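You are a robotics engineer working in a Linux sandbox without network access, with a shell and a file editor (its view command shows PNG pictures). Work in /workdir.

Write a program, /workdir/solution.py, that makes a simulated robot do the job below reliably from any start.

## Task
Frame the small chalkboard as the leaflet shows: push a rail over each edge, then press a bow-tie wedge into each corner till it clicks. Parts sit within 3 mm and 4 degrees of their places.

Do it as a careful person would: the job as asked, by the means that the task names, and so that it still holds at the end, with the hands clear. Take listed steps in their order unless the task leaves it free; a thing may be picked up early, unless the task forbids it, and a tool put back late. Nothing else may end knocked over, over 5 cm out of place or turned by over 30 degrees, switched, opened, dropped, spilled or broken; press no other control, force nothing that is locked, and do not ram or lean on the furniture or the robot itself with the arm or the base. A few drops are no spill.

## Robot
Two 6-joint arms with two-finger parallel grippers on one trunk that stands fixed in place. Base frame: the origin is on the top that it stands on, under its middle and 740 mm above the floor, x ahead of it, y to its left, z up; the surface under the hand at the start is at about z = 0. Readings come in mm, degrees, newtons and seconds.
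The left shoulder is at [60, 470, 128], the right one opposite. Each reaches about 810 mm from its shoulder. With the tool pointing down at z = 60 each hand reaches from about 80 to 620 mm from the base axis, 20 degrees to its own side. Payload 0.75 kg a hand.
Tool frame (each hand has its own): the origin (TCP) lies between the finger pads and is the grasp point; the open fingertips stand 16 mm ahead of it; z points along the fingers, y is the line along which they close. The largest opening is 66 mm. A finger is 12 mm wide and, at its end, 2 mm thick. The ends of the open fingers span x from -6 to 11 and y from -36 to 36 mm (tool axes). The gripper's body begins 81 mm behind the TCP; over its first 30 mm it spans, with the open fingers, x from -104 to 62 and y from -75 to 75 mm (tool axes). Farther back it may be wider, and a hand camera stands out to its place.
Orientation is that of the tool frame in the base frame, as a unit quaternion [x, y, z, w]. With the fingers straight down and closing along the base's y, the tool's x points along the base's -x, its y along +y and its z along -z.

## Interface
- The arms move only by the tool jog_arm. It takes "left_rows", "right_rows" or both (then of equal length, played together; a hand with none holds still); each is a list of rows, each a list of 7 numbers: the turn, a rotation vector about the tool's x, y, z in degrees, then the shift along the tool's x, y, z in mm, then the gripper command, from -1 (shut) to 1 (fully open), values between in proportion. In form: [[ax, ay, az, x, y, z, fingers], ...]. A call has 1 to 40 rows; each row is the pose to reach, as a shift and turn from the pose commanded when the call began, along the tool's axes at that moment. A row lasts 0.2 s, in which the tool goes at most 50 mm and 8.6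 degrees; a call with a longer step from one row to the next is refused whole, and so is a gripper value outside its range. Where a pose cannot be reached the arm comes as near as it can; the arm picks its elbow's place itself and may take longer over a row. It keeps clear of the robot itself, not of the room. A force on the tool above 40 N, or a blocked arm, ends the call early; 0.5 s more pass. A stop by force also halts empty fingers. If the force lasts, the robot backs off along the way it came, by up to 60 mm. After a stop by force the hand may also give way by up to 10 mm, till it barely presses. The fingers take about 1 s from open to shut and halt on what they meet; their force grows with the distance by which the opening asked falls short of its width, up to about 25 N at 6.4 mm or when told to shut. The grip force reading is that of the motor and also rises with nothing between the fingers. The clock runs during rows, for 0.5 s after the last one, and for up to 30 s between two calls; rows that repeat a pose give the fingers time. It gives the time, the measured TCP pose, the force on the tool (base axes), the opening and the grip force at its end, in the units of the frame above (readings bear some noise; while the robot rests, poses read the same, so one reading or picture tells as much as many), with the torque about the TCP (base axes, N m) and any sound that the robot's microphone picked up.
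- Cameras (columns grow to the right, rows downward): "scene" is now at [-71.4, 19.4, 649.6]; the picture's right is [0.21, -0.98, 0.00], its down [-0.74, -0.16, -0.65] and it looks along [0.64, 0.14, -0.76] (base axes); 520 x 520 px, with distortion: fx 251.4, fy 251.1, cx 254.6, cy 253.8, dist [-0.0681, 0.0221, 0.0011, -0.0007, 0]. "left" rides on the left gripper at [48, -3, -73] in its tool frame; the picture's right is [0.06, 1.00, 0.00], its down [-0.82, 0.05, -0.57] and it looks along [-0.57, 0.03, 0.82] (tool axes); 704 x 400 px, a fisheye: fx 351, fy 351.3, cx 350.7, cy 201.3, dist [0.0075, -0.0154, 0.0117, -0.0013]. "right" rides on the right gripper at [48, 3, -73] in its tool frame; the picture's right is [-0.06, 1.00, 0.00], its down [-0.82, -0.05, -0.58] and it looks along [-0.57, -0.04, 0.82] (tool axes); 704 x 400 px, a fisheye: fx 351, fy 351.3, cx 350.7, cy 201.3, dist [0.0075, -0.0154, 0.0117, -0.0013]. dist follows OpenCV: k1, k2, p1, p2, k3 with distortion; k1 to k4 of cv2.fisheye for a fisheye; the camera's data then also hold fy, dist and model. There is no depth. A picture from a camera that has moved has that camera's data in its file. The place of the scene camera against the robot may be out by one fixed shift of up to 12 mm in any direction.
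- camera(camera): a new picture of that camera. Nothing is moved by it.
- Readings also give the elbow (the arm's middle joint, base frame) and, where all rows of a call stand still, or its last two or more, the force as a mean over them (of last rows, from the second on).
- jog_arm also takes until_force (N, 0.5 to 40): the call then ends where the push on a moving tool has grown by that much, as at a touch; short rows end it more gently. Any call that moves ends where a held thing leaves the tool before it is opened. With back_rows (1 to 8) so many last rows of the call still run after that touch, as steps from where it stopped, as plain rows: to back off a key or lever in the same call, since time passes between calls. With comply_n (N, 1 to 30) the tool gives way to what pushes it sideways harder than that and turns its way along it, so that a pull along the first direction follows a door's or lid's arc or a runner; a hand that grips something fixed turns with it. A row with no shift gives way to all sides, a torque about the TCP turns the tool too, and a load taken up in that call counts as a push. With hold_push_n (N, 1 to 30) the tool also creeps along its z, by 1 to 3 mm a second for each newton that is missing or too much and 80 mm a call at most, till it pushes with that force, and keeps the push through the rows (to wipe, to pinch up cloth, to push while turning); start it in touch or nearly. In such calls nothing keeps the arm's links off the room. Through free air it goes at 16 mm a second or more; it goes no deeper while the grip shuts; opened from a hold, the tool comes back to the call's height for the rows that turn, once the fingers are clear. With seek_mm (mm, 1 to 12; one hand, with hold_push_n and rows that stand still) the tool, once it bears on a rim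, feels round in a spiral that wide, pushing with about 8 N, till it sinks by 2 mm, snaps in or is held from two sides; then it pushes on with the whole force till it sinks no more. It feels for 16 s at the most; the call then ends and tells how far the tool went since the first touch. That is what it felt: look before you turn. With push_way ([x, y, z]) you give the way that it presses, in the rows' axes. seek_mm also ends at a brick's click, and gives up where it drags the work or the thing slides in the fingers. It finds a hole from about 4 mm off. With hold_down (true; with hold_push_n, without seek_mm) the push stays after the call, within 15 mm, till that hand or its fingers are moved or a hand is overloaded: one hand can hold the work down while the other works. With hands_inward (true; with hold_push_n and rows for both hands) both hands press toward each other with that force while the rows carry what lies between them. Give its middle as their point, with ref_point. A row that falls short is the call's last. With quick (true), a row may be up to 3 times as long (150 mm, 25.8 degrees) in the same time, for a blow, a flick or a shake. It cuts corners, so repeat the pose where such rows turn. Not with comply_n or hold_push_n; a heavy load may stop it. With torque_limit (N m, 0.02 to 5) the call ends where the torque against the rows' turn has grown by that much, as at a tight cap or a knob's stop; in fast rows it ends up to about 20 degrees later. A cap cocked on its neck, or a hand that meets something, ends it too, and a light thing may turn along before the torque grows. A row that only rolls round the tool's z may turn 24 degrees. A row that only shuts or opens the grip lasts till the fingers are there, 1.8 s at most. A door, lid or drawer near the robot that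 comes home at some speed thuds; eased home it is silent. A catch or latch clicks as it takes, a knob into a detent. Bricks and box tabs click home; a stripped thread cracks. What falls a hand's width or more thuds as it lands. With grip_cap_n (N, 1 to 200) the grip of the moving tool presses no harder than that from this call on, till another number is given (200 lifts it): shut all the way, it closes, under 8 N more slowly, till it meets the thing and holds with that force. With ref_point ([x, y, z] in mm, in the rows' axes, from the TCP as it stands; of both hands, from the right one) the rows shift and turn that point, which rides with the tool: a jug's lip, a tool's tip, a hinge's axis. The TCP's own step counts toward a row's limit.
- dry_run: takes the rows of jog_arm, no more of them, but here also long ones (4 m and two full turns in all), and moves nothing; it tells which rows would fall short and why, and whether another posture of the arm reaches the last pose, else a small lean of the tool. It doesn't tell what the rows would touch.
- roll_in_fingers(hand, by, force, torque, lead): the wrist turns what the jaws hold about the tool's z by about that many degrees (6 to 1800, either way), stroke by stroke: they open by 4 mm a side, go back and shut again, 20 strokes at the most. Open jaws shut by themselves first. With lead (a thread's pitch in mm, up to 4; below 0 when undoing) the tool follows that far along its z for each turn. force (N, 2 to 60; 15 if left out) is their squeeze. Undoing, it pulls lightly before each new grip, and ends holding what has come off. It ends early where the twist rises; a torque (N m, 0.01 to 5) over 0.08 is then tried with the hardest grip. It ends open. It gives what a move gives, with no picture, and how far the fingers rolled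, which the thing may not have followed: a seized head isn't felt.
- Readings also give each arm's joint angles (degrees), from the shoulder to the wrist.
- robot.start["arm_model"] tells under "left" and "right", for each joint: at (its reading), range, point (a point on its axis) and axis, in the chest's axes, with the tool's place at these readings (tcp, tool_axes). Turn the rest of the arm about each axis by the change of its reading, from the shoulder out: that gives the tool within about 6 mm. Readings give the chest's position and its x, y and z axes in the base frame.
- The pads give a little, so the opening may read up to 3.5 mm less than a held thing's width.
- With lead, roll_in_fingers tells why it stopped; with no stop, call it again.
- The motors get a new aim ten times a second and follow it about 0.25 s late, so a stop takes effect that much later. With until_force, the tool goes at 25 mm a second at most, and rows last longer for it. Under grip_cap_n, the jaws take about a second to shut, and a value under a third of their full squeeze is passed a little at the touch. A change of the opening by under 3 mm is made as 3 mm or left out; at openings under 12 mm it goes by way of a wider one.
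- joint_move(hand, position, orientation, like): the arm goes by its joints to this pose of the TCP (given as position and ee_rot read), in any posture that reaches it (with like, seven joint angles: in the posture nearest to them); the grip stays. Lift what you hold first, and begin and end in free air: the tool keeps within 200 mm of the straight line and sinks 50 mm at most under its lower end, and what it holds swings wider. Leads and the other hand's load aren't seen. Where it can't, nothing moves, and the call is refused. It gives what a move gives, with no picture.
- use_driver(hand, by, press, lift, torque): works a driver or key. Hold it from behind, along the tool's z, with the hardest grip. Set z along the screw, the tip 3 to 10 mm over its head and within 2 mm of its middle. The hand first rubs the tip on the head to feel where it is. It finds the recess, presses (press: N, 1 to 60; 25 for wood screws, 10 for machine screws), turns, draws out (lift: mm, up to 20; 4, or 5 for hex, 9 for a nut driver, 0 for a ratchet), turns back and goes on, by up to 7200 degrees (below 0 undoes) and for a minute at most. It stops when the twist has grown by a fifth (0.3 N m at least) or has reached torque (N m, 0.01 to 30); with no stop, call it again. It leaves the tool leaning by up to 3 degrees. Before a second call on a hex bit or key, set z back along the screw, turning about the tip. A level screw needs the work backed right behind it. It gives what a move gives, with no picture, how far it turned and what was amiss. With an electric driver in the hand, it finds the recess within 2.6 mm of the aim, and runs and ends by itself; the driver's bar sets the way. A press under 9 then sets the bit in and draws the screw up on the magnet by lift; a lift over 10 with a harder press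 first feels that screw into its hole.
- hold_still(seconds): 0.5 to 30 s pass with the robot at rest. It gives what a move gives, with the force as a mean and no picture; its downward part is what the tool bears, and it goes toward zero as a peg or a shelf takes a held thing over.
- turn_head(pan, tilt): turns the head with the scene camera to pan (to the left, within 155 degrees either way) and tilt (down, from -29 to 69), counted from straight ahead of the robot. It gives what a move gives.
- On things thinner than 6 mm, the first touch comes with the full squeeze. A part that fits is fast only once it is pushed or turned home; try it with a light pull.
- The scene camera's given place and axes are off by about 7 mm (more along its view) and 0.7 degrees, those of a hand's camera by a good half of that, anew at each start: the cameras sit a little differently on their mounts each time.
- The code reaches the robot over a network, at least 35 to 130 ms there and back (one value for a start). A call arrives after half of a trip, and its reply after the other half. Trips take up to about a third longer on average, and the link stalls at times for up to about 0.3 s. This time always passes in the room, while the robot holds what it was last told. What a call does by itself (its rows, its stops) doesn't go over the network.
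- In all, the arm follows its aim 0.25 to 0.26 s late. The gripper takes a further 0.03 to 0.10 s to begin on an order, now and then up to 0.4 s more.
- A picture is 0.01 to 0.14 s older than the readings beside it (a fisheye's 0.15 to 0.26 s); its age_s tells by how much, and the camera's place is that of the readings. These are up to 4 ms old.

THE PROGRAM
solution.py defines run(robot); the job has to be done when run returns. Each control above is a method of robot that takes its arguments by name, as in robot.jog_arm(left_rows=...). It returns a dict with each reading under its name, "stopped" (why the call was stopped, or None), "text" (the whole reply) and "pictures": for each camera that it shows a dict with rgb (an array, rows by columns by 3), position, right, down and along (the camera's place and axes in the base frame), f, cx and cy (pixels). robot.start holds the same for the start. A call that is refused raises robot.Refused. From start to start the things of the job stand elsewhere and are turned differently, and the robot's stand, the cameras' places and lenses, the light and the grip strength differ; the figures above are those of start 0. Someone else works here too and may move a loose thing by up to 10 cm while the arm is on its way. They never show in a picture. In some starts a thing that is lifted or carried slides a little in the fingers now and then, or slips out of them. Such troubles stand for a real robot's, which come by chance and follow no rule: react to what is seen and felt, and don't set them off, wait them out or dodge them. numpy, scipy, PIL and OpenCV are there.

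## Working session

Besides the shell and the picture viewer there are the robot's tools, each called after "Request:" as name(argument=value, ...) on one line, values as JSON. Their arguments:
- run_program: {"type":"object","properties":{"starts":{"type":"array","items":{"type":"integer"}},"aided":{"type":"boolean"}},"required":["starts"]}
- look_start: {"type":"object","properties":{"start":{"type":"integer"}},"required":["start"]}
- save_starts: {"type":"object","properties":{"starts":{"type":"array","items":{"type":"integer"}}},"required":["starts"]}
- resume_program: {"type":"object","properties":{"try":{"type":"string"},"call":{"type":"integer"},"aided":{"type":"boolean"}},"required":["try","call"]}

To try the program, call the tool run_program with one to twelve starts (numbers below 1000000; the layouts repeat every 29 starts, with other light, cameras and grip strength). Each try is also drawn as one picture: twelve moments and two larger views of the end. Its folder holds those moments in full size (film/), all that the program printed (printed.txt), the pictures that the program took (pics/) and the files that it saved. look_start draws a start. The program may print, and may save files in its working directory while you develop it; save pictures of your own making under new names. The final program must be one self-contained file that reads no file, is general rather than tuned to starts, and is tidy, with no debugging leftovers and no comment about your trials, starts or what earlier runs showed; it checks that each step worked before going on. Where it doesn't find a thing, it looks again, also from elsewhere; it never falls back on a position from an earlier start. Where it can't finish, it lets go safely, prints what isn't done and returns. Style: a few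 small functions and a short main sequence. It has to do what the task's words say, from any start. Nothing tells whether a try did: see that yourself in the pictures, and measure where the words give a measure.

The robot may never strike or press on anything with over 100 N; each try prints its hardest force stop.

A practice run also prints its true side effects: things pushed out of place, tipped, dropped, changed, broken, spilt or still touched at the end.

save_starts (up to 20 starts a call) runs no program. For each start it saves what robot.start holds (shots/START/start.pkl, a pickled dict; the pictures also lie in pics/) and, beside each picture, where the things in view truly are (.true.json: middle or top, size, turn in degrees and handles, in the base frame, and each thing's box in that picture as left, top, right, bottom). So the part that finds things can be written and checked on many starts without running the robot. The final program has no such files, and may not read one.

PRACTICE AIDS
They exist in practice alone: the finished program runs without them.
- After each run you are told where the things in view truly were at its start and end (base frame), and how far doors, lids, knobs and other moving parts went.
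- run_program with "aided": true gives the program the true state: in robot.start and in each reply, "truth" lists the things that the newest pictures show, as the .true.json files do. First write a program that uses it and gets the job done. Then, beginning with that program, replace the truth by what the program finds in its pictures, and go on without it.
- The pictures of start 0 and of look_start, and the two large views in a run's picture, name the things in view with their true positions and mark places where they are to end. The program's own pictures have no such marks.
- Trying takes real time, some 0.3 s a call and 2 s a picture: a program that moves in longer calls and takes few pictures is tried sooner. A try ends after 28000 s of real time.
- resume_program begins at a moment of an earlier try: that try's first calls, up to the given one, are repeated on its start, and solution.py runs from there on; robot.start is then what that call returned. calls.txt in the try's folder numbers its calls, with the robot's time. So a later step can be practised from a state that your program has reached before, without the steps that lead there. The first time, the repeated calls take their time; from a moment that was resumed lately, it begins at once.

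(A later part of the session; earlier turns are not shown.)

```bash
cd /workdir; wc -l src/*.py; python dev/sum.py 48
```

```text
  102 src/a_geometry.py
   85 src/b_shapes.py
  176 src/c_pictures.py
  185 src/d_world.py
  263 src/e_arm.py
  136 src/f_finding.py
  249 src/g_handling.py
  142 src/h_fallen.py
  183 src/i_job.py
   45 src/j_main.py
 1566 total
== 048_start14 The chalkboard is framed. | cpu 35.387359939 calls 602 pics 92
  24 r270: R slid4 ste | 82 r0: R ste | 141 r90: ste | 190 r180: ste 
  240 w270: (-2.0 -2.2) ste (-0.2 -0.7) (-0.1 -0.7) sink3.0 snapF17 
  322 w0: (-0.2 -0.7) dra slid4 (0.3 -0.9) sink2.5 snapF15 
  395 w90: (-0.4 -0.5) det R slid2 slid2 slid3 (-0.1 -0.6) sink3.8 snapF17 
  490 w180: (-2.3 -0.6) ste (-1.4 0.5) det R slid3 slid3 (-1.1 0.5) sink3.1s snapF23
== 048_start15 Gave up: a part is out of reach. Not done: push on rail 4, press in wedge 1, press in wedge 2, press in wedge 3, press in wedge 4 | cpu 43.237242308 calls 352 pics 40
  24 r270: ste | 70 r0: det slid2 ste | 146 r90: det ste | 191 r180: [212 easiest a part is out of reach] | 212 r180: [232 easiest a part is out of reach] | 232 r180: [252 easiest a part is out of reach] | 252 r180: [272 easiest a part is out of reach] | 272 r180: [292 easiest a part is out of reach] | 292 r180: [312 easiest a part is out of reach] | 312 r180: [332 easiest a part is out of reach] | 332 r180: [352 easiest a part is out of reach]
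== 048_start16 Gave up: a part is out of reach. Not done: press in wedge 3, press in wedge 4 | cpu 47.076897126 calls 517 pics 86
  24 r270: ste | 70 r0: R ste [108 look a part is not where it was] | 109 r0: R ste | 167 r90: ste | 223 r180: ste 
  271 w270: (-1.0 -3.9) ste (-0.4 -0.3) dra slid2 (-0.4 -0.4) sink-1.9s (-0.2 -0.5) sink3.1 snapF23 
  396 w0: (0.1 -0.6) slid2 (0.1 -0.7) sink3.9 snapF13 
  453 w90: (0.1 -0.8) det [460 easiest a part is out of reach] 
  461 w90: (-0.1 -0.8) det [468 easiest a part is out of reach] 
  469 w90: (0.0 -0.8) det [476 easiest a part is out of reach] 
  477 w90: (0.1 -0.8) det [484 easiest a part is out of reach] 
  485 w90: (0.0 -0.8) det [492 easiest a part is out of reach] 
  493 w90: (0.0 -0.7) det [500 easiest a part is out of reach] 
  501 w90: (-0.1 -0.7) det [508 easiest a part is out of reach] 
  509 w90: (0.1 -0.7) det [516 easiest a part is out of reach]
== 048_start21 Gave up: the right hand does not get where it is to go. Not done: press in wedge 4 | cpu 60.189295933 calls 631 pics 92
  24 r270: R ste | 83 r0: R ste | 133 r90: det R ste | 208 r180: ste 
  256 w270: (-0.7 -0.6) slid2 (-0.3 -0.7) sink2.0 snapF19 
  319 w0: (-0.2 -0.1) dra (-0.1 -0.1) sink2.5s snapF14 
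  400 w90: (-1.1 -0.3) det R slid3 slid3 (-1.0 -0.5) sink2.0 snapF8 
  479 w180: (-1.7 -0.3) det R #494 stopped in row 4 (right hand): the force on the tool passed ; [495 grasp the right hand does not get where it is to go] 
  498 w180: (-1.6 -0.4) det R #512 stopped in row 5 (right hand): the force on the tool passed ; [514 grasp the right hand does not get where it is to go] 
  517 w180: (-1.7 -0.5) det R [533 grasp the right hand does not get where it is to go] 
  536 w180: (-1.7 -0.5) det R #552 stopped in row 5 (right hand): the force on the tool passed ; [552 grasp the right hand does not get where it is to go] 
  555 w180: (-1.7 -0.4) det R [571 grasp the right hand does not get where it is to go] 
  574 w180: (-1.8 -0.4) det R #590 stopped in row 3 (right hand): the force on the tool passed ; [590 grasp the right hand does not get where it is to go] 
  593 w180: (-1.7 -0.5) det R [609 grasp the right hand does not get where it is to go] 
  612 w180: (-1.8 -0.5) det R [628 grasp the right hand does not get where it is to go]
== 048_start26 The chalkboard is framed. | cpu 42.974535832 calls 692 pics 103
  24 r270: #37 stopped in row 7 (left hand): the held thing left the tool; ; [37 fetch a part slipped out of the fingers] loc 
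  50 r270: ste | 99 r0: det R det det slid3 R ste | 214 r90: det R slid5 slid2 ste | 291 r180: ste 
  335 w270: (-1.1 0.6) dra #351 stopped in row 2 (left hand): the force on the tool passed i; #354 stopped in row 7 (left hand): the force on the tool changed ; slid2 (-1.1 0.6) sink2.8 snapF10 
  409 w0: (-0.4 -0.9) (-0.4 -1.0) sink3.9s snapF14 
  479 w90: (-1.6 1.5) ste (0.0 -0.2) slid2 slid2 (0.2 -0.1) sink3.0 snapF23 
  568 w180: (-0.6 1.5) ste (0.0 0.5) slid3 (0.1 0.5) sink-1.0ss (0.1 0.9) sink2.2 snapF15
== 048_start28 The chalkboard is framed. | cpu 36.247828165 calls 690 pics 101
  24 r270: det slid2 R ste | 107 r0: det R R ste | 174 r90: ste | 231 r180: ste 
  284 w270: (-5.8 -4.5) ste (-0.1 -0.2) dra slid3 (0.1 -0.3) sink5.0 snapF9 
  396 w0: (-0.5 -0.6) (-0.3 -0.7) sink6.2s snapF27 
  460 w90: (-1.8 1.2) ste (-0.5 -0.1) slid3 (-0.2 0.0) sink3.9ss snapF10 
  544 w180: (-1.2 1.9) ste (-0.3 0.9) det R slid3 slid2 (-0.1 0.8) sink-0.7s (-0.3 0.9) sink2.6 snapF12
```

```bash
cd /workdir; cat src/a_*.py src/b_*.py src/d_*.py
```

```text
"""Frames the chalkboard: four rails over its edges, then a wedge into each corner.

The head camera finds the parts. Each hand camera calibrates its arm on the board and
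measures every part again before and after it is touched. The left hand assembles; the
right hand only brings over what the left cannot reach. Units: mm, degrees, newtons.
"""
import contextlib
import copy
import itertools

import cv2
import numpy as np
from scipy.linalg import block_diag
from scipy.ndimage import distance_transform_edt, gaussian_filter1d, map_coordinates
from scipy.spatial import ConvexHull
from scipy.spatial.transform import Rotation


class Trouble(Exception):
    """A step did not work."""


# ---------------------------------------------------------------- geometry

def turn(vector):
    return cv2.Rodrigues(np.radians(np.asarray(vector, float)))[0]


def rotvec(R):
    return Rotation.from_matrix(R).as_rotvec(degrees=True)


def rx(a):
    return turn([a, 0, 0])


def ry(a):
    return turn([0, a, 0])


def rz(a):
    return turn([0, 0, a])


def wrap(a, period=360):
    return (a + period / 2) % period - period / 2


def bearing(v):
    return np.degrees(np.arctan2(v[1], v[0]))


def norm(v):
    return np.linalg.norm(v, axis=-1)


def on_mat(pose, z=0.0):
    """The point at height z over a pose (x, y, yaw)."""
    return np.array([pose[0], pose[1], z])


def shifted(pose, x, y, yaw=0.0):
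    """The pose that lies at (x, y, yaw) as seen from the given one."""
    return pose + rz(pose[2]) @ [x, y, yaw]


def relative(pose, to):
    x, y, yaw = rz(-to[2]) @ (pose - to)
    return np.array([x, y, wrap(yaw)])


UP = np.array([0.0, 0.0, 1.0])
DOWN = np.diag([-1.0, 1.0, -1.0])
SHOULDER = np.array([60.0, 470.0, 128.0])
UPPER_ARM = np.array([59.55, 0.0, 300.04])
FOREARM, HAND = 300.0, 199.75
FLANGE = ry(-90) @ DOWN


def forward(side, q):
    """Tool position and axes at the joint angles q; side is 1 (left) or -1."""
    base = rz(-side * q[0])
    fore = base @ ry(q[1] + q[2] - 90)
    R = fore @ rx(-side * q[3]) @ ry(q[4]) @ rx(-side * q[5]) @ FLANGE
    wrist = SHOULDER * [1, side, 1] + base @ ry(q[1]) @ UPPER_ARM + FOREARM * fore[:, 0]
    return wrist + HAND * R[:, 2], R


def inverse(side, p, R):
    """Joint angles for a tool pose; beyond its reach the arm is stretched out."""
    d = p - HAND * R[:, 2] - SHOULDER * [1, side, 1]
    upper = norm(UPPER_ARM)
    span = min(norm(d), upper + FOREARM - 1e-6)
    crank = np.arctan2(UPPER_ARM[0], UPPER_ARM[2])
    lift = np.arccos((upper**2 + span**2 - FOREARM**2) / (2 * upper * span))
    bend = np.arccos((upper**2 + FOREARM**2 - span**2) / (2 * upper * FOREARM))
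    q2, q3 = np.degrees([np.arctan2(norm(d[:2]), d[2]) - lift - crank, np.pi - bend + crank])
    M = (rz(bearing(d)) @ ry(q2 + q3 - 90)).T @ R @ FLANGE.T
    return np.array([-side * bearing(d), q2, q3, -side * bearing([-M[2, 0], M[1, 0]]),
                     np.degrees(np.arccos(M[0, 0])), -side * bearing([M[0, 2], M[0, 1]])])


# ---------------------------------------------------------------- shapes

class Shape:
    """Points along the edges of a thing made of convex pieces (which may join at x = 0)."""

    def __init__(self, material, pieces, spacing, footprint=None, rims=()):
        self.material, self.footprint, self.pieces = material, footprint, np.array(pieces)
        self.middle = UP * self.pieces[..., 2].max() / 2
        self.hull = np.unique(ConvexHull(np.vstack(pieces)).equations.round(4), axis=0)
        edges = []
        for corners in map(np.array, pieces):
            hull = ConvexHull(corners)
            faces = hull.equations[:, :3]
            for i, k in itertools.product(range(len(faces)), range(3)):
                j = hull.neighbors[i, k]
                a, b = corners[np.delete(hull.simplices[i], k)]
                if j > i and faces[i] @ faces[j] < 0.9999 and (a[0] or b[0]):
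                    edges.append((a, b, faces[i], faces[j], False))
        for rim in map(np.array, rims):
            for a, b in zip(rim, rim[1:]):
                inward = rim.mean(0) - (a + b) / 2
                edges.append((a, b, UP, inward / norm(inward) - UP, True))
        rows = []
        for a, b, *rest in edges:
            n = max(1, int(norm(b - a) / (1 if rest[-1] else spacing)))
            rows += [(a + (b - a) * (k + 0.5) / n, (b - a) / norm(b - a), *rest) for k in range(n)]
        self.points, self.along, self.face, self.next_face, self.is_rim = map(np.array, zip(*rows))

    def only(self, kept):
        """The same shape with just some of its points."""
        shape = copy.copy(self)
        for name in 'points', 'along', 'face', 'next_face', 'is_rim':
            setattr(shape, name, getattr(self, name)[kept])
        return shape

    def outline(self, eye):
        """Which of the points lie on a contour as seen from eye."""
        sight = eye - self.points
        return self.is_rim | ((sight * self.face).sum(1) * (sight * self.next_face).sum(1) < 0)

    def distance(self, points):
        """About how far points in the shape's frame are outside it."""
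        return (points @ self.hull[:, :3].T + self.hull[:, 3]).max(-1)

    def hides(self, points, eye):
        """Which of the points are behind the shape or right beside it, as seen from eye."""
        rate = (eye - points) @ self.hull[:, :3].T + 1e-9
        crossing = (1.5 - points @ self.hull[:, :3].T - self.hull[:, 3]) / rate
        return np.where(rate < 0, crossing, 0).max(1).clip(0) < np.where(rate > 0, crossing, 1).min(1)


def pocket_rim(end):
    """Rim of the half socket in the mitre at one end (1 or -1) of a rail."""
    corners = [(5.25, 0), (9.2, 14.2), (-9.2, 14.2), (-5.25, 0)]
    return [[end * x, y, 22] for x, y, _ in (shifted(np.array([90, 2, 135]), *c) for c in corners)]


def wedge_half(end):
    """Corners of one half of a wedge, which is chamfered above and below."""
    return [[end * x, sign * (4.97 + x * 0.29 - inset), z] for z, inset in ((0, 1.4), (1.4, 0), (12.7, 0), (14, 1.3))
            for x in (0, 14.05 - inset) for sign in (-1, 1)]


def finger_tip(sign, width):
    """Corners of the last 30 mm of a finger, in the tool frame."""
    return [[x, sign * (width / 2 + y), z]
            for xs, ys, z in [((9.1, -0.8), (-0.56, 1.06), 16), ((14.4, -14.1), (3.56, 16.5), -14)]
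            for x in xs for y in ys]


RAIL_PROFILE = [(-18, 0), (18, 0), (18, 19.8), (15.8, 22), (-15.8, 22), (-18, 19.8)]
BOARD = Shape('slate', [list(itertools.product((-80, 80), (-80, 80), (6, 10)))], 5,
              [(-80, -80), (80, -80), (80, 80), (-80, 80)])
RAIL = Shape('brown', [[(end * (92 - y), y, z) for end in (-1, 1) for y, z in RAIL_PROFILE]], 4,
             [(-110, -18), (110, -18), (74, 18), (-74, 18)], [pocket_rim(1), pocket_rim(-1)])
POCKETS = [RAIL.only(RAIL.is_rim & (end * RAIL.points[:, 0] > 0)) for end in (1, -1)]
WEDGE = Shape('walnut', [wedge_half(1), wedge_half(-1)], 1.5,
              [(-14, -9), (0, -5), (14, -9), (14, 9), (0, 5), (-14, 9)])
FINGERS = Shape('dark', [finger_tip(sign, 66) for sign in (-1, 1)], 2)
TIP = np.array([4.0, 0.0, 17.9])
HAND_POINTS = np.array([(x, sign * y, z) for sign in (-1, 1) for x, y, z in [
    (4, 27, 10), (-14, 37, -14), (14, 37, -14), (-28, 43, -60), (28, 43, -60), (-25, 75, -81), (25, 75, -81),
    (62, 10, -73), (-65, 35, -100), (-104, 35, -105), (-104, 35, -145), (45, 45, -200), (-45, 45, -200)]])


# ---------------------------------------------------------------- what is known

class World:
    """One joint estimate of the robot's errors and of the parts' poses, and what else stands about."""

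    def __init__(self, robot):
        self.robot, self.x, self.cov = robot, np.zeros(0), np.zeros((0, 0))
        self.board, self.parts, self.rails, self.wedges = None, [], {}, {}
        self.room, self.stray, self.clicks = None, None, 0
        self.left, self.right, self.head = Arm(self, 'left'), Arm(self, 'right'), Head(self)

    def add(self, sigmas):
        self.x = np.append(self.x, np.zeros(len(sigmas)))
        self.cov = block_diag(self.cov, np.diag(np.square(sigmas)))
        return slice(len(self.x) - len(sigmas), len(self.x))

    def frame(self):
        return [self.board, *self.rails.values()]

    def loose(self, shape=None):
        placed = self.frame() + list(self.wedges.values())
        return [part for part in self.parts if part not in placed and shape in (None, part.shape)]

    def others(self, part):
        return [other for other in self.parts if other is not part]

    def allow_shift(self, sigma):
        for part in self.frame():
            part.put(part.pose, sigma)

    def home(self, edge, out=0.0):
        """The pose of the rail of an edge, or that many mm short of it."""
        return shifted(shifted(self.board.pose, 0, 0, edge), 0, -92 - out)

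    def centre_board(self):
        """Once its edges are hidden in the rails, the board is where they are."""
        offs = [relative(shifted(rail.pose, 0, 92, -edge), self.board.pose) for edge, rail in self.rails.items()]
        if (np.ptp(offs, axis=0) < [7, 7, 3]).all():
            self.board.put(shifted(self.board.pose, *np.median(offs, 0)), 0.5)

    def meeting(self, corner):
        """The two rails of a corner, which is named after the edge that it follows."""
        return self.rails[corner], self.rails[(corner + 90) % 360]

    def pockets(self, corner):
        """The wedge's pose in a corner by each of its two rails."""
        return [shifted(rail.pose, 90 * end, 2, 45 * end) for rail, end in zip(self.meeting(corner), (1, -1))]

    def socket(self, corner):
        one, other = self.pockets(corner)
        return shifted(one, *relative(other, one) / 2)


class Part:
    """A thing that lies flat at height z, with its pose (x, y, yaw) kept in the world's estimate."""

    def __init__(self, world, shape, pose):
        self.world, self.shape, self.slot = world, shape, world.add(np.zeros(3))
        self.z, self.missed = 0.0, False
        self.put(pose, 6)

    @property
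    def pose(self):
        return self.world.x[self.slot].copy()

    def put(self, pose, sigma):
        """The part may have moved: it is now about at pose."""
        world = self.world
        world.x[self.slot] = pose
        world.cov[self.slot, self.slot] += np.diag([1, 1, 9 if self.shape is WEDGE else 0.5]) * sigma**2
        if self not in world.parts:
            world.parts.append(self)

    def points(self, pose=None):
        pose = self.pose if pose is None else pose
        return self.shape.points @ rz(pose[2]).T + on_mat(pose, self.z)

    def distance(self, points):
        return self.shape.distance((points - on_mat(self.pose, self.z)) @ rz(self.pose[2]))


def misfit(part, goal):
    """About how far the ends of a rail, or the board's corners, are from where they belong."""
    return norm(relative(part.pose, goal) * [1, 1, 1.6])


class Room:
    """The free space round all that is neither mat nor part, from one picture of the head camera."""
    CELL, LEVEL = 5.0, 10.0

    def __init__(self, picture, parts):
        self.grid = grid_around((340, 130), 700, self.CELL)
        levels = np.arange(0, 300, self.LEVEL)
        standing = np.ones(self.grid.shape[:2], bool)
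        for part in parts:
            standing &= ~covered(self.grid, part.shape, part.pose, 12)
        height = np.zeros(standing.shape)
        for z in levels:
            standing &= picture.from_above('mat', self.grid, z) < 0.2
            height += self.LEVEL * standing
        height[height < 25] = 0
        # The tall things are leaflets, which lean back from their foot.
        behind_foot = np.zeros(height.shape)
        for k in range(1, height.shape[1]):
            behind_foot[:, k] = (behind_foot[:, k - 1] + self.CELL) * (height[:, k] > 0)
        beyond_mat = (height[:, abs(self.grid[0, :, 0] - 420) < 220] > 200).mean(1) > 0.9
        height = np.where(height > 200, np.minimum(height, 2 * behind_foot), height)
        # What stands on the next table keeps back from its edge.
        height[beyond_mat] = np.minimum(height, 0.8 * self.CELL * distance_transform_edt(height))[beyond_mat]
        self.free = self.CELL * np.array([distance_transform_edt(height <= z) - distance_transform_edt(height > z)
                                          for z in levels - self.LEVEL * (levels > 0)], np.float32)

    def clearance(self, points):
        """Level distance from each point to the nearest obstacle of its height."""
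        cells = (points - on_mat(self.grid[0, 0])) / [self.CELL, self.CELL, self.LEVEL]
        return map_coordinates(self.free, np.moveaxis(cells, -1, 0)[[2, 1, 0]], order=1, mode='nearest')


class Eye:
    """A camera whose errors are part of the world's estimate."""
    load = None

    def in_hand(self):
        return [self.load.seen()] if self.load else []

    def measure(self, picture, reach, part=None, offset=(0, 0)):
        """Fits the frame, and a part if one is given, to a picture; tells whether they are really there.

        The offset tells about how far from their places they seem to lie."""
        world, n = self.world, len(self.world.x)
        parts = list(dict.fromkeys([part or world.board] + world.frame()))
        everything = list(dict.fromkeys(parts + world.parts))
        in_hand = self.in_hand()

        def placed(x):
            p, R = self.camera(x)
            p, R = p + x[n:n + 3], turn(x[n + 3:]) @ R
            return [(part.shape, R.T @ rz(x[part.slot][2]), R.T @ (on_mat(x[part.slot], part.z) - p))
                    for part in everything] + in_hand

        jitter = np.diag(np.square([0.3] * 3 + [0.1] * 3))
        x, cov, share, least = fit(picture, placed, np.append(world.x, np.zeros(6)), block_diag(world.cov, jitter),
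                                   reach, len(parts), -np.pad(offset, (n, 4)))
        good = least > 0.45 if part else share > 0.5
        if good:
            world.x, world.cov = x[:n].copy(), cov[:n, :n]
        return good

    def measure_socket(self, picture, corner):
        """Measures the frame, and then each half of one socket by its rim alone."""
        rails = self.world.meeting(corner)

        def placed(x):
            p, R = self.camera()
            return [(pocket, R.T @ rz(rail.pose[2]), R.T @ (on_mat(rail.pose[:2] + shift) - p))
                    for pocket, rail, shift in zip(POCKETS, rails, x.reshape(2, 2))] + self.in_hand()

        for sigma, reach in (1.2, 10), (5, 36):
            self.world.allow_shift(sigma)
            self.measure(picture, reach)
            x, _, share, _ = fit(picture, placed, np.zeros(4), np.eye(4), 6, 2)
            if share > 0.65:
                for rail, shift in zip(rails, x.reshape(2, 2)):
                    rail.put(rail.pose + [*shift, 0], 0.3)
                return True
        return False


class Head(Eye):
    def __init__(self, world):
        self.world, self.slot = world, world.add([9.0] * 3 + [0.7] * 3)
        self.pan = world.robot.start['head pan, tilt'][0]

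    def picture(self, pan=0, tilt=55):
        self.world.robot.turn_head(pan=self.pan + pan, tilt=tilt)
        picture = Picture(self.world.robot.camera(camera='scene')['pictures']['scene'])
        self.stated = picture.p, picture.R
        picture.p, picture.R = self.camera()
        return picture

    def camera(self, x=None):
        errors = (self.world.x if x is None else x)[self.slot]
        return self.stated[0] + errors[:3], self.stated[1] @ turn(errors[3:])
```

```bash
cd /workdir; cat src/e_*.py
```

```text
# ---------------------------------------------------------------- arms

def short_steps(poses):
    """The poses after the first, with more put in where a step is too long for one row."""
    for (p0, R0), (p1, R1) in zip(poses, poses[1:]):
        spin = rotvec(R1 @ R0.T)
        n = int(max(norm(p1 - p0) / 48, norm(spin) / 8.3)) + 1
        yield from ((p0 + (p1 - p0) * k, turn(spin * k) @ R0) for k in np.arange(1, n + 1) / n)


class Arm(Eye):
    """An arm with its camera. Poses are true ones: the readings plus the calibrated errors."""

    def __init__(self, world, name):
        self.world, self.robot, self.name = world, world.robot, name
        self.side = 1 if name == 'left' else -1
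        self.base = on_mat(SHOULDER * [1, self.side, 1])
        # Errors of the six joints, of the shoulder's place, and of the camera's place and axes.
        self.slot = world.add([2.5] * 6 + [3.0] * 2 + [3.0, 3.0, 7.0] + [0.5] * 3)
        self.grip, self.holding, self.calibrated = 1.0, False, False
        self.read(self.robot.start)
        self.command = self.reading
        picture = Picture(self.robot.start['pictures'][name])
        p, R = self.reading
        self.mount = np.array([47.6, -2.9 * self.side, -73.1]), R.T @ picture.R

    def read(self, reply):
        self.reply = reply
        self.reading = (np.array(reply[self.name + '_position'], float),
                        Rotation.from_quat(reply[self.name + '_ee_rot']).as_matrix())
        self.q = inverse(self.side, *self.reading)
        self.width = reply[self.name + '_gripper_width']
        self.force = np.array(reply[self.name + '_ft_force'], float)
        self.world.clicks += 'snap' in reply.get('text', '')

    def pose_at(self, q, x=None):
        errors = (self.world.x if x is None else x)[self.slot]
        p, R = forward(self.side, q + errors[:6])
        return p + on_mat(errors[6:]), R

    def pose(self, x=None):
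        return self.pose_at(self.q, x)

    def joints(self, p, R):
        """The joint readings at which the tool is truly at this pose."""
        errors = self.world.x[self.slot]
        return inverse(self.side, p - on_mat(errors[6:]), R) - errors[:6]

    def camera_in_hand(self, x=None):
        errors = (self.world.x if x is None else x)[self.slot]
        t, M = self.mount
        return t + M @ errors[8:11], M @ turn(errors[11:])

    def camera(self, x=None):
        (p, R), (t, M) = self.pose(x), self.camera_in_hand(x)
        return p + R @ t, R @ M

    def picture(self, data=None):
        """A picture from the hand with the fingers masked."""
        picture = Picture(data or self.robot.camera(camera=self.name)['pictures'][self.name])
        picture.p, picture.R = self.camera()
        t, M = self.camera_in_hand()
        for sign in (-1, 1):
            h = self.width / 2
            root = [(x, sign * (h + y), z) for x, y, z in
                    [(18, 27, -30), (22, 60, -42), (10, 150, -50), (-40, 150, -50), (-30, 7, -50), (-20, 9, -70)]]
            picture.hide((np.array(finger_tip(sign, self.width) + root) - t) @ M, 4)
        return picture

    def find_fingers(self, pictures):
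        """Calibrates the camera's place on the hand by the open fingertips."""
        world = self.world
        picture = Picture({**pictures[0], 'rgb': np.max([data['rgb'] for data in pictures], 0)})

        def placed(x):
            t, M = self.camera_in_hand(x)
            return [(FINGERS, M.T, M.T @ (x[-3:] - t))]

        x, cov, share, _ = fit(picture, placed, np.append(world.x, np.zeros(3)),
                               block_diag(world.cov, 0.1 * np.eye(3)), 36)
        if share > 0.4:
            world.x, world.cov = x[:-3], cov[:-3, :-3]
        return share > 0.4

    @staticmethod
    def friction(q):
        """How far each joint rests from its command after rising and after falling angles."""
        lever = (ry(q[1]) @ UPPER_ARM)[0] / FOREARM
        return np.array([[-0.1, -0.7 + 0.7 * lever, -0.48, -0.15, -0.22, -0.18],
                         [0.1, 0.9 + 1.3 * lever, 0.44, 0.15, 0.3, 0.22]])

    def rows(self, poses):
        p0, R0 = self.command
        return [[*rotvec(R0.T @ R).tolist(), *(R0.T @ (p - p0)).tolist(), self.grip] for p, R in poses]

    @property
    def aim(self):
        return inverse(self.side, *self.command)

    def send(self, aims, **options):
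        """Commands joint angles as they are; tells whether the arm went through all of them."""
        poses = list(short_steps([self.command] + [forward(self.side, aim) for aim in aims]))
        for k in range(0, len(poses), 40):
            self.read(self.robot.jog_arm(**{self.name + '_rows': self.rows(poses[k:k + 40])}, **options))
            if self.reply['stopped'] or 'out of reach' in self.reply['text']:
                self.command = self.reading
                if 'left the tool' in self.reply['text']:
                    self.holding = False
                    raise Trouble('a part slipped out of the fingers')
                return False
            self.command = poses[k:k + 40][-1]
        return True

    def path(self, goals, step):
        """Joint readings along straight lines through the goals (p, R)."""
        p0, q0, path = self.pose()[0], self.q, []
        for p, R in goals:
            q1 = self.joints(p, R)
            n = int(max(norm(p - p0) / step, abs(q1 - q0).max() * 5 / step)) + 1
            path += [self.joints(p0 + (p - p0) * k, self.pose_at(q0 + (q1 - q0) * k)[1])
                     for k in np.arange(1, n + 1) / n]
            p0, q0 = p, q1
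        return path

    def at_ease(self, q):
        """The command under which the joints stay at q with nothing pulling on them."""
        return q - self.friction(q).mean(0)

    def move(self, *goals, step=25.0, until_force=None):
        """Goes through the goals with each joint's friction allowed for.

        A move in free air ends at ease, and its miss corrects what is taken to be the robot's command."""
        start = last = self.q
        lag, aims = self.q - self.aim, []
        for q in self.path(goals, step):
            needed = np.where(q > last, *self.friction(q))
            moves = abs(q - last) > 0.05 + 0.1 * abs(needed - lag)
            lag, last = np.where(moves, needed, lag), np.where(moves, q, last)
            aims.append(last - lag)
        if until_force:
            self.send(aims + aims[-1:], until_force=until_force)
        elif self.send(aims + 3 * aims[-1:] + [self.at_ease(last)]):
            self.command = forward(self.side, self.aim + 0.4 * np.clip(self.q - last, -1, 1) * (last != start))

    def reach(self, p, R, within):
        """Goes to a pose in free air, and corrects what it misses by."""
        for _ in range(4):
            self.move((p, R), step=10)
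            if norm((self.pose()[0] - p) * [1, 1, 0.4]) < within:
                return
        raise Trouble(f'the {self.name} hand does not get where it is to go')

    def place(self, point, turns=0):
        """Where a point of the hand is, or would be after some turns of the joints."""
        p, R = self.pose_at(self.q + turns)
        return p + R @ point

    def line_up(self, point, target, within):
        """Turns the wrist till bowing the shoulder would take a point of the hand through a target.

        The joints stick in short moves, so each correction takes a run-up and ends at ease."""
        joints = np.eye(6)[[1, 3, 4]]
        for _ in range(10):
            rates = np.array([self.place(point, 0.1 * joint) - self.place(point) for joint in joints]) / 0.1
            turns = np.linalg.solve(rates.T, target - self.place(point))
            off = (abs(turns) * norm(rates) > within) * [0, 1, 1]
            if not off.any():
                return
            aim = self.aim + 0.7 * (turns * off) @ joints
            self.send([aim + k * off @ joints for k in (-1.3, -1.3, -1.3, -0.5, 0.25, 0.25, 0.25, 0.25, 0, 0)])

    def nudge(self, point, shift):
        """Moves a point of the hand by (x, y, yaw) with the wrist alone, which is finer than the whole arm."""
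        def pose(turns=0):
            return np.append(self.place(point, turns)[:2], bearing(self.pose_at(self.q + turns)[1][:, 1]))

        wrist, goal = np.eye(6)[3:], pose() + shift
        rates = np.array([wrap(pose(0.1 * joint) - pose()) for joint in wrist]) / 0.1
        for _ in range(3):
            lead = (self.aim - self.q)[3:]
            turns = np.clip(lead + 0.7 * np.linalg.solve(rates.T, wrap(goal - pose())), -1.5, 1.5) - lead
            self.send(3 * [self.aim + turns @ wrist])

    def poise(self):
        """Sets the shoulder's command so that the hand is just about to sink."""
        self.send([self.aim + np.eye(6)[1] * (self.q - self.aim - self.friction(self.q)[0])])

    def bow(self, step, count):
        """Lowers the hand by the shoulder alone, on a line that friction cannot bend. Yields after each step."""
        self.poise()
        for _ in range(count):
            yield
            if not self.send(3 * [self.aim + step * np.eye(6)[1]]):
                break
        yield

    def stir(self):
        """Circles the wrist a little, so that what bears on a slope slides down it."""
        self.send([self.aim + min(k, 2, 16 - k) / 4 * np.array([0, 0, 0, 0.9 * np.cos(a), np.sin(a), 0])
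                   for k, a in enumerate(np.arange(17) * np.pi / 4)])

    def ease(self):
        self.send(2 * [self.at_ease(self.q)])

    def open_to(self, width):
        self.grip = float(width / 33 - 1)
        self.send(4 * [self.aim])
        self.holding = self.width > width + 5

    def effort(self, p, R):
        """How awkward a pose is: inf out of reach, high near obstacles and near the arm's limits."""
        q = self.joints(p, R)
        if not (q[1] < 67 and 35 < q[2] < 173 and 12 < q[4] < 122 and abs(q[3]) < 85 and abs(q[5]) < 170):
            return np.inf
        points = np.vstack([HAND_POINTS, self.load.points()]) if self.load else HAND_POINTS
        points = p + points @ R.T
        beside_base = norm((points - self.base)[:, :2]) - 80
        crowding = np.maximum(0, 18 - np.minimum(self.world.room.clearance(points), beside_base))
        too_low = np.maximum(0, 38 - np.delete(points[:, 2], np.flatnonzero(HAND_POINTS[:, 2] > -50)))
        return (crowding**2).sum() / 18 + too_low.sum() + 0.3 * max(0, 55 - q[2])

    def can_reach(self, p, R):
        """Asks the robot whether the arm would stay clear of itself at a pose, with a little to spare."""
        spare = 8 * rz(bearing(self.base - p))[:, 0]
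        rows = self.rows([forward(self.side, q) for q in self.path([(p + spare, R)], 400)])
        return f'row {len(rows)}' not in self.robot.dry_run(**{self.name + '_rows': rows})['text']

    def route(self, p, R):
        """Goals that lead to a pose, by way of open space where the hand or its load needs room to turn."""
        p0, R0 = self.pose()
        unavoidable = min(max(self.effort(p0, R0), self.effort(p, R)), 20)

        def goals(stops):
            return list(zip([*stops, p], (R0, R0, R, R)))

        def rated(stops):
            efforts = np.minimum([self.effort(*self.pose_at(q)) for q in self.path(goals(stops), 45)], 999)
            return efforts.sum() + 0.3 * len(efforts), efforts.max() < unavoidable + 3, stops

        open_space, rng = np.array([230.0, 200.0 * self.side, max(p0[2], p[2])]), np.random.default_rng(0)
        best = min((rated(np.array([p0, p0 + k * (open_space - p0), p + j * (open_space - p)]))
                    for k in (0, 0.3, 0.7) for j in (0, 0.3, 0.7)), key=lambda option: option[0])
        for _ in range(300):
            if best[1]:
                break
            stops = best[2] + rng.normal(size=3) * [45, 45, 25] * (rng.random((3, 1)) < 0.6)
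            stops[:, 2] = stops[:, 2].clip(min(p0[2], p[2]))
            best = min(best, rated(stops), key=lambda option: option[0])
        return goals(best[2])

    def travel(self, p, R):
        self.move(*self.route(p, R))
        if norm(self.pose()[0] - p) > 20:
            raise Trouble(f'the {self.name} arm did not get where it was to go')

    def park(self):
        p, R = self.pose()
        goal = np.array([250.0, 480.0, 290.0] if self.side > 0 else [240.0, -380.0, 260.0])
        if norm(p - goal) > 30:
            drawn_back = p - 0.1 * on_mat(p - self.base)
            self.move((on_mat(p, max(p[2], 55)), R), (on_mat(drawn_back, max(p[2], 170)), R), (goal, DOWN))
```

```bash
cd /workdir; cat src/g_*.py
```

```text
# ---------------------------------------------------------------- handling a part

def hold_at(yaw, lean, height):
    """The tool's pose in a part's frame with the fingertips at a height."""
    M = tool_axes(yaw, lean)
    pad = UP * (height - 3 * M[2, 2] + 5 * abs(M[2, 0]))
    return pad - M @ (TIP - 3 * UP), M


def holds(yaws, height):
    """Holds at several leans, and how little each is liked."""
    return [(hold_at(yaw, lean, height), 0.2 * abs(lean)) for yaw in yaws for lean in (0, 10, -10, 20, -20, 30, -30)]


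HOLDS = {RAIL: holds((0, 180), 5), WEDGE: holds((90, 270), 4)}
WIDTH = {RAIL: 36, WEDGE: 28}
OPENING = {RAIL: 43, WEDGE: 38}


def tool_pose(pose, hold, z):
    """Where the tool is when it holds a part whose underside is at height z."""
    return on_mat(pose, z) + rz(pose[2]) @ hold[0], rz(pose[2]) @ hold[1]


def hover(p, R):
    return p + 15 * UP - 35 * R[:, 2], R


class Load:
    """A part between the fingers."""

    def __init__(self, arm, part, axes, origin):
        self.arm, self.part, self.taken_at, self.origin = arm, part, arm.pose(), origin
        self.play, self.rocking = 0.8, 1.0
        p, R = arm.pose()
        self.R, self.t = R.T @ axes, R.T @ (origin - p)

    def hold(self):
        return -self.R.T @ self.t, self.R.T

    def pose(self):
        p, R = self.arm.pose()
        return np.append((p + R @ self.t)[:2], bearing((R @ self.R)[:, 0]))

    def points(self):
        return self.part.shape.points[::12] @ self.R.T + self.t

    def slid(self, x):
        return turn(x[3:]) @ self.R, TIP + turn(x[3:]) @ (self.t - TIP) + x[:3]

    def seen(self, x=np.zeros(6)):
        (R, t), (eye, M) = self.slid(x), self.arm.camera_in_hand()
        return self.part.shape, M.T @ R, M.T @ (t - eye)

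    def measure(self, picture):
        """Finds how the part sits now: square between the fingers, where it can slide downward and rock."""
        middle, gripped = self.part.shape.middle, self.R[:, abs(self.R[1]).argmax()]
        centre = (self.t + self.R @ middle) * [1, 0, 1]
        self.R = turn(np.degrees(np.cross(gripped, [0, np.sign(gripped[1]), 0]))) @ self.R
        self.t = centre - self.R @ middle
        down = -self.arm.pose()[1][2]
        leeway = block_diag(np.diag([self.play, 0.25, self.play])**2 + np.outer(down, down) / self.play,
                            np.diag([0.3, self.rocking, 0.3])**2)
        stayed, sank = (fit(picture, lambda x: [self.seen(x)], np.append(slide * down, np.zeros(3)), leeway, 16)
                        for slide in (0, 4))
        x, _, share, _ = sank if sank[2] > stayed[2] + 0.12 else stayed
        if share < 0.4:
            raise Trouble('a part slipped in the fingers')
        self.play, self.rocking = 0.2 if share > 0.7 else 0.8, 1.0
        self.R, self.t = self.slid(x)
        if (self.points() - TIP)[:, 2].min() > -3.5:
            raise Trouble('a part has slid to the fingertips')


def strain(arm, p, R, opening, near):
    """How awkward it is to bring the opened fingers down to a pose between the parts near it."""
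    cost = arm.effort(p, R)
    if cost == np.inf:
        return cost
    fingers = p + np.array([(x, sign * (opening / 2 + y), z) for x in (-4, 12) for sign in (-1, 1)
                            for y, z in ((2, 17), (5, 10), (10, 0))]) @ R.T
    return max(cost, arm.effort(*hover(p, R))) + sum(4 * max(0, 3 - other.distance(fingers).min()) for other in near)


def strains(arm, part, pose, z):
    """For each hold, how awkward it is with the part at this pose."""
    near = [other for other in arm.world.loose() if other is not part and other.distance(on_mat(pose)) < 50]
    return np.array([strain(arm, *tool_pose(pose, hold, z), OPENING[part.shape], near)
                     for hold, _ in HOLDS[part.shape]])


def ways(arm, part, goals, z):
    """(cost, arm, hold, goal) of each way to take a part to one of the goals at height z."""
    taking = strains(arm, part, part.pose, 0)
    return [(cost + dislike, arm, hold, goal) for goal in goals if taking.min() < np.inf
            for cost, (hold, dislike) in zip(taking + strains(arm, part, goal, z), HOLDS[part.shape])]


def free_spots(world, part, near=(210, 0)):
    """Poses on the mat, clear of the frame and of all else, by default those between the two arms first."""
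    places = grid_around((230, 20), 480, 32).reshape(-1, 2)
    for place in sorted(places[places[:, 0] > 100], key=lambda place: norm(place - near)):
        for yaw in range(0, 360, 45 if part.shape is RAIL else 30):
            pose = np.append(place, yaw)
            points = part.points(pose)[::6] * [1, 1, 0] + 8 * UP
            if (not covered(points, BOARD, world.board.pose, 72).any() and world.room.clearance(points).min() > 30
                    and all(other.distance(points).min() > 25 for other in world.others(part))):
                yield pose


def detours(world, part, goals, z):
    """Ways to a free spot from which the left hand can take a part on to the goals."""
    left, found = world.left, []
    later = np.array([dislike for _, dislike in HOLDS[part.shape]])
    later = later + np.min([strains(left, part, goal, z) for goal in goals] or [0], 0)
    for spot in itertools.islice(free_spots(world, part), 150):
        onward = min(later + strains(left, part, spot, 0))
        if onward < min(later) + 8:
            found += [(cost + onward + 12, *way) for arm in (left, world.right)
                      for cost, *way in ways(arm, part, [spot], 0)]
        if found and min(way[0] for way in found) < min(later) + 16:
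            break
    return found


def easiest(options, part, z):
    """The arm, hold and goal of the cheapest way that keeps the robot clear of itself."""
    for cost, arm, hold, goal in sorted(options, key=lambda way: way[0])[:60]:
        if (cost < 150 and use(arm).can_reach(*tool_pose(part.pose, hold, 0))
                and arm.can_reach(*tool_pose(goal, hold, z))):
            return arm, hold, goal
    raise Trouble('a part is out of reach')


def best_hold(arm, shape, pose, offset):
    """The least awkward hold, moved by an offset, on a part that stays where it is."""
    options = [((t + offset, M), dislike) for (t, M), dislike in HOLDS[shape]]
    for hold, _ in sorted(options, key=lambda o: strain(arm, *tool_pose(pose, o[0], 0), 0, []) + o[1]):
        if arm.effort(*tool_pose(pose, hold, 0)) < 150 and arm.can_reach(*tool_pose(pose, hold, 0)):
            return hold
    raise Trouble('the frame is out of reach')


def go_over(arm, part, hold):
    """Brings the open hand over a part; tells whether that lies as it was thought to."""
    use(arm).travel(*hover(*tool_pose(part.pose, hold, 0)))
    arm.open_to(OPENING[part.shape])
    return look(arm, part)


def clasp(arm, width, slack=3):
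    arm.open_to(0)
    if abs(arm.width - width + 1) > slack:
        raise Trouble('the fingers missed a part')


def grasp(arm, p, R, width, slack=3):
    arm.reach(p + 20 * UP, R, within=1.8)
    for _ in range(3):
        arm.move((p, R), step=5, until_force=18)
        if arm.reply['stopped'] or arm.pose()[0][2] < p[2] + 1.5:
            break
    if norm(arm.pose()[0] - p) > 4:
        raise Trouble('the fingers met something beside a part')
    arm.ease()
    clasp(arm, width, slack)


def take(arm, part, axes, origin):
    """Lifts the part that the fingers have closed on. It counts as astray till it is seen to lie well again."""
    arm.load, arm.world.stray = Load(arm, part, axes, origin), part
    arm.world.parts = arm.world.others(part)
    lift(arm)


def lift(arm):
    p, R = arm.pose()
    arm.move((p + 15 * UP, R), hover(p, R), step=10)


def carry(arm, goal, z):
    """Brings what the hand holds over a goal and sees how it sits in the fingers."""
    arm.travel(*hover(*tool_pose(goal, arm.load.hold(), z)))
    picture = arm.picture()
    arm.load.measure(picture)
    return picture


def release(arm, z=0.0):
    """Opens the fingers and takes the hand up."""
    part = arm.load.part
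    part.put(arm.load.pose(), 1.5)
    arm.open_to(arm.width + 6)
    part.z, arm.load = z, None
    arm.world.allow_shift(0.7)
    lift(arm)


def set_down(arm, p, R):
    arm.reach(p + 27 * UP, R, within=2)
    arm.move((p - UP, R), step=5, until_force=18)
    if arm.pose()[0][2] > p[2] + 8:
        raise Trouble('something is in the way of a part')
    release(arm)


def draw_out(arm, wedge):
    """Pinches a wedge that lies close to the arm's base, however it is turned, and moves it outward."""
    def pinch(place):
        return tool_pose(np.append(place[:2], facing(arm, place)), hold_at(0, -30, 4), 0)

    arm.travel(*hover(*pinch(wedge.pose)))
    arm.open_to(44)
    if look(arm, wedge):
        spot = next(spot for spot in free_spots(arm.world, wedge, (280, 380)) if arm.effort(*pinch(spot)) < 9)
        grasp(arm, *pinch(wedge.pose), 23, slack=13)
        take(arm, wedge, rz(wedge.pose[2]), on_mat(wedge.pose))
        arm.travel(*hover(*pinch(spot)))
        set_down(arm, *pinch(spot))
        look(arm, wedge)


def fetch(world, part, goals, z, arms):
    """Picks a part up for one of the goals, first moving it to a free spot if need be.

    Gives the arm and the goal. Without goals the part is only moved out of the way."""
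    for _ in range(8):
        if part.shape is WEDGE and norm(on_mat(part.pose) - world.left.base) < 170:
            draw_out(use(world.left), part)
            continue
        options = [way for arm in arms for way in ways(arm, part, goals, z)]
        if min([way[0] for way in options] + [99]) > 14:
            options += detours(world, part, goals, z)
        arm, hold, goal = easiest(options, part, z)
        if not go_over(arm, part, hold):
            continue
        grasp(arm, *tool_pose(part.pose, hold, 0), WIDTH[part.shape])
        take(arm, part, rz(part.pose[2]), on_mat(part.pose))
        arm.load.measure(arm.picture())
        if any(goal is final for final in goals):
            return arm, goal
        carry(arm, goal, 0)
        set_down(arm, *tool_pose(goal, arm.load.hold(), 0))
        look(arm, part)
        if not goals:
            return None
    raise Trouble('a part could not be picked up')
```

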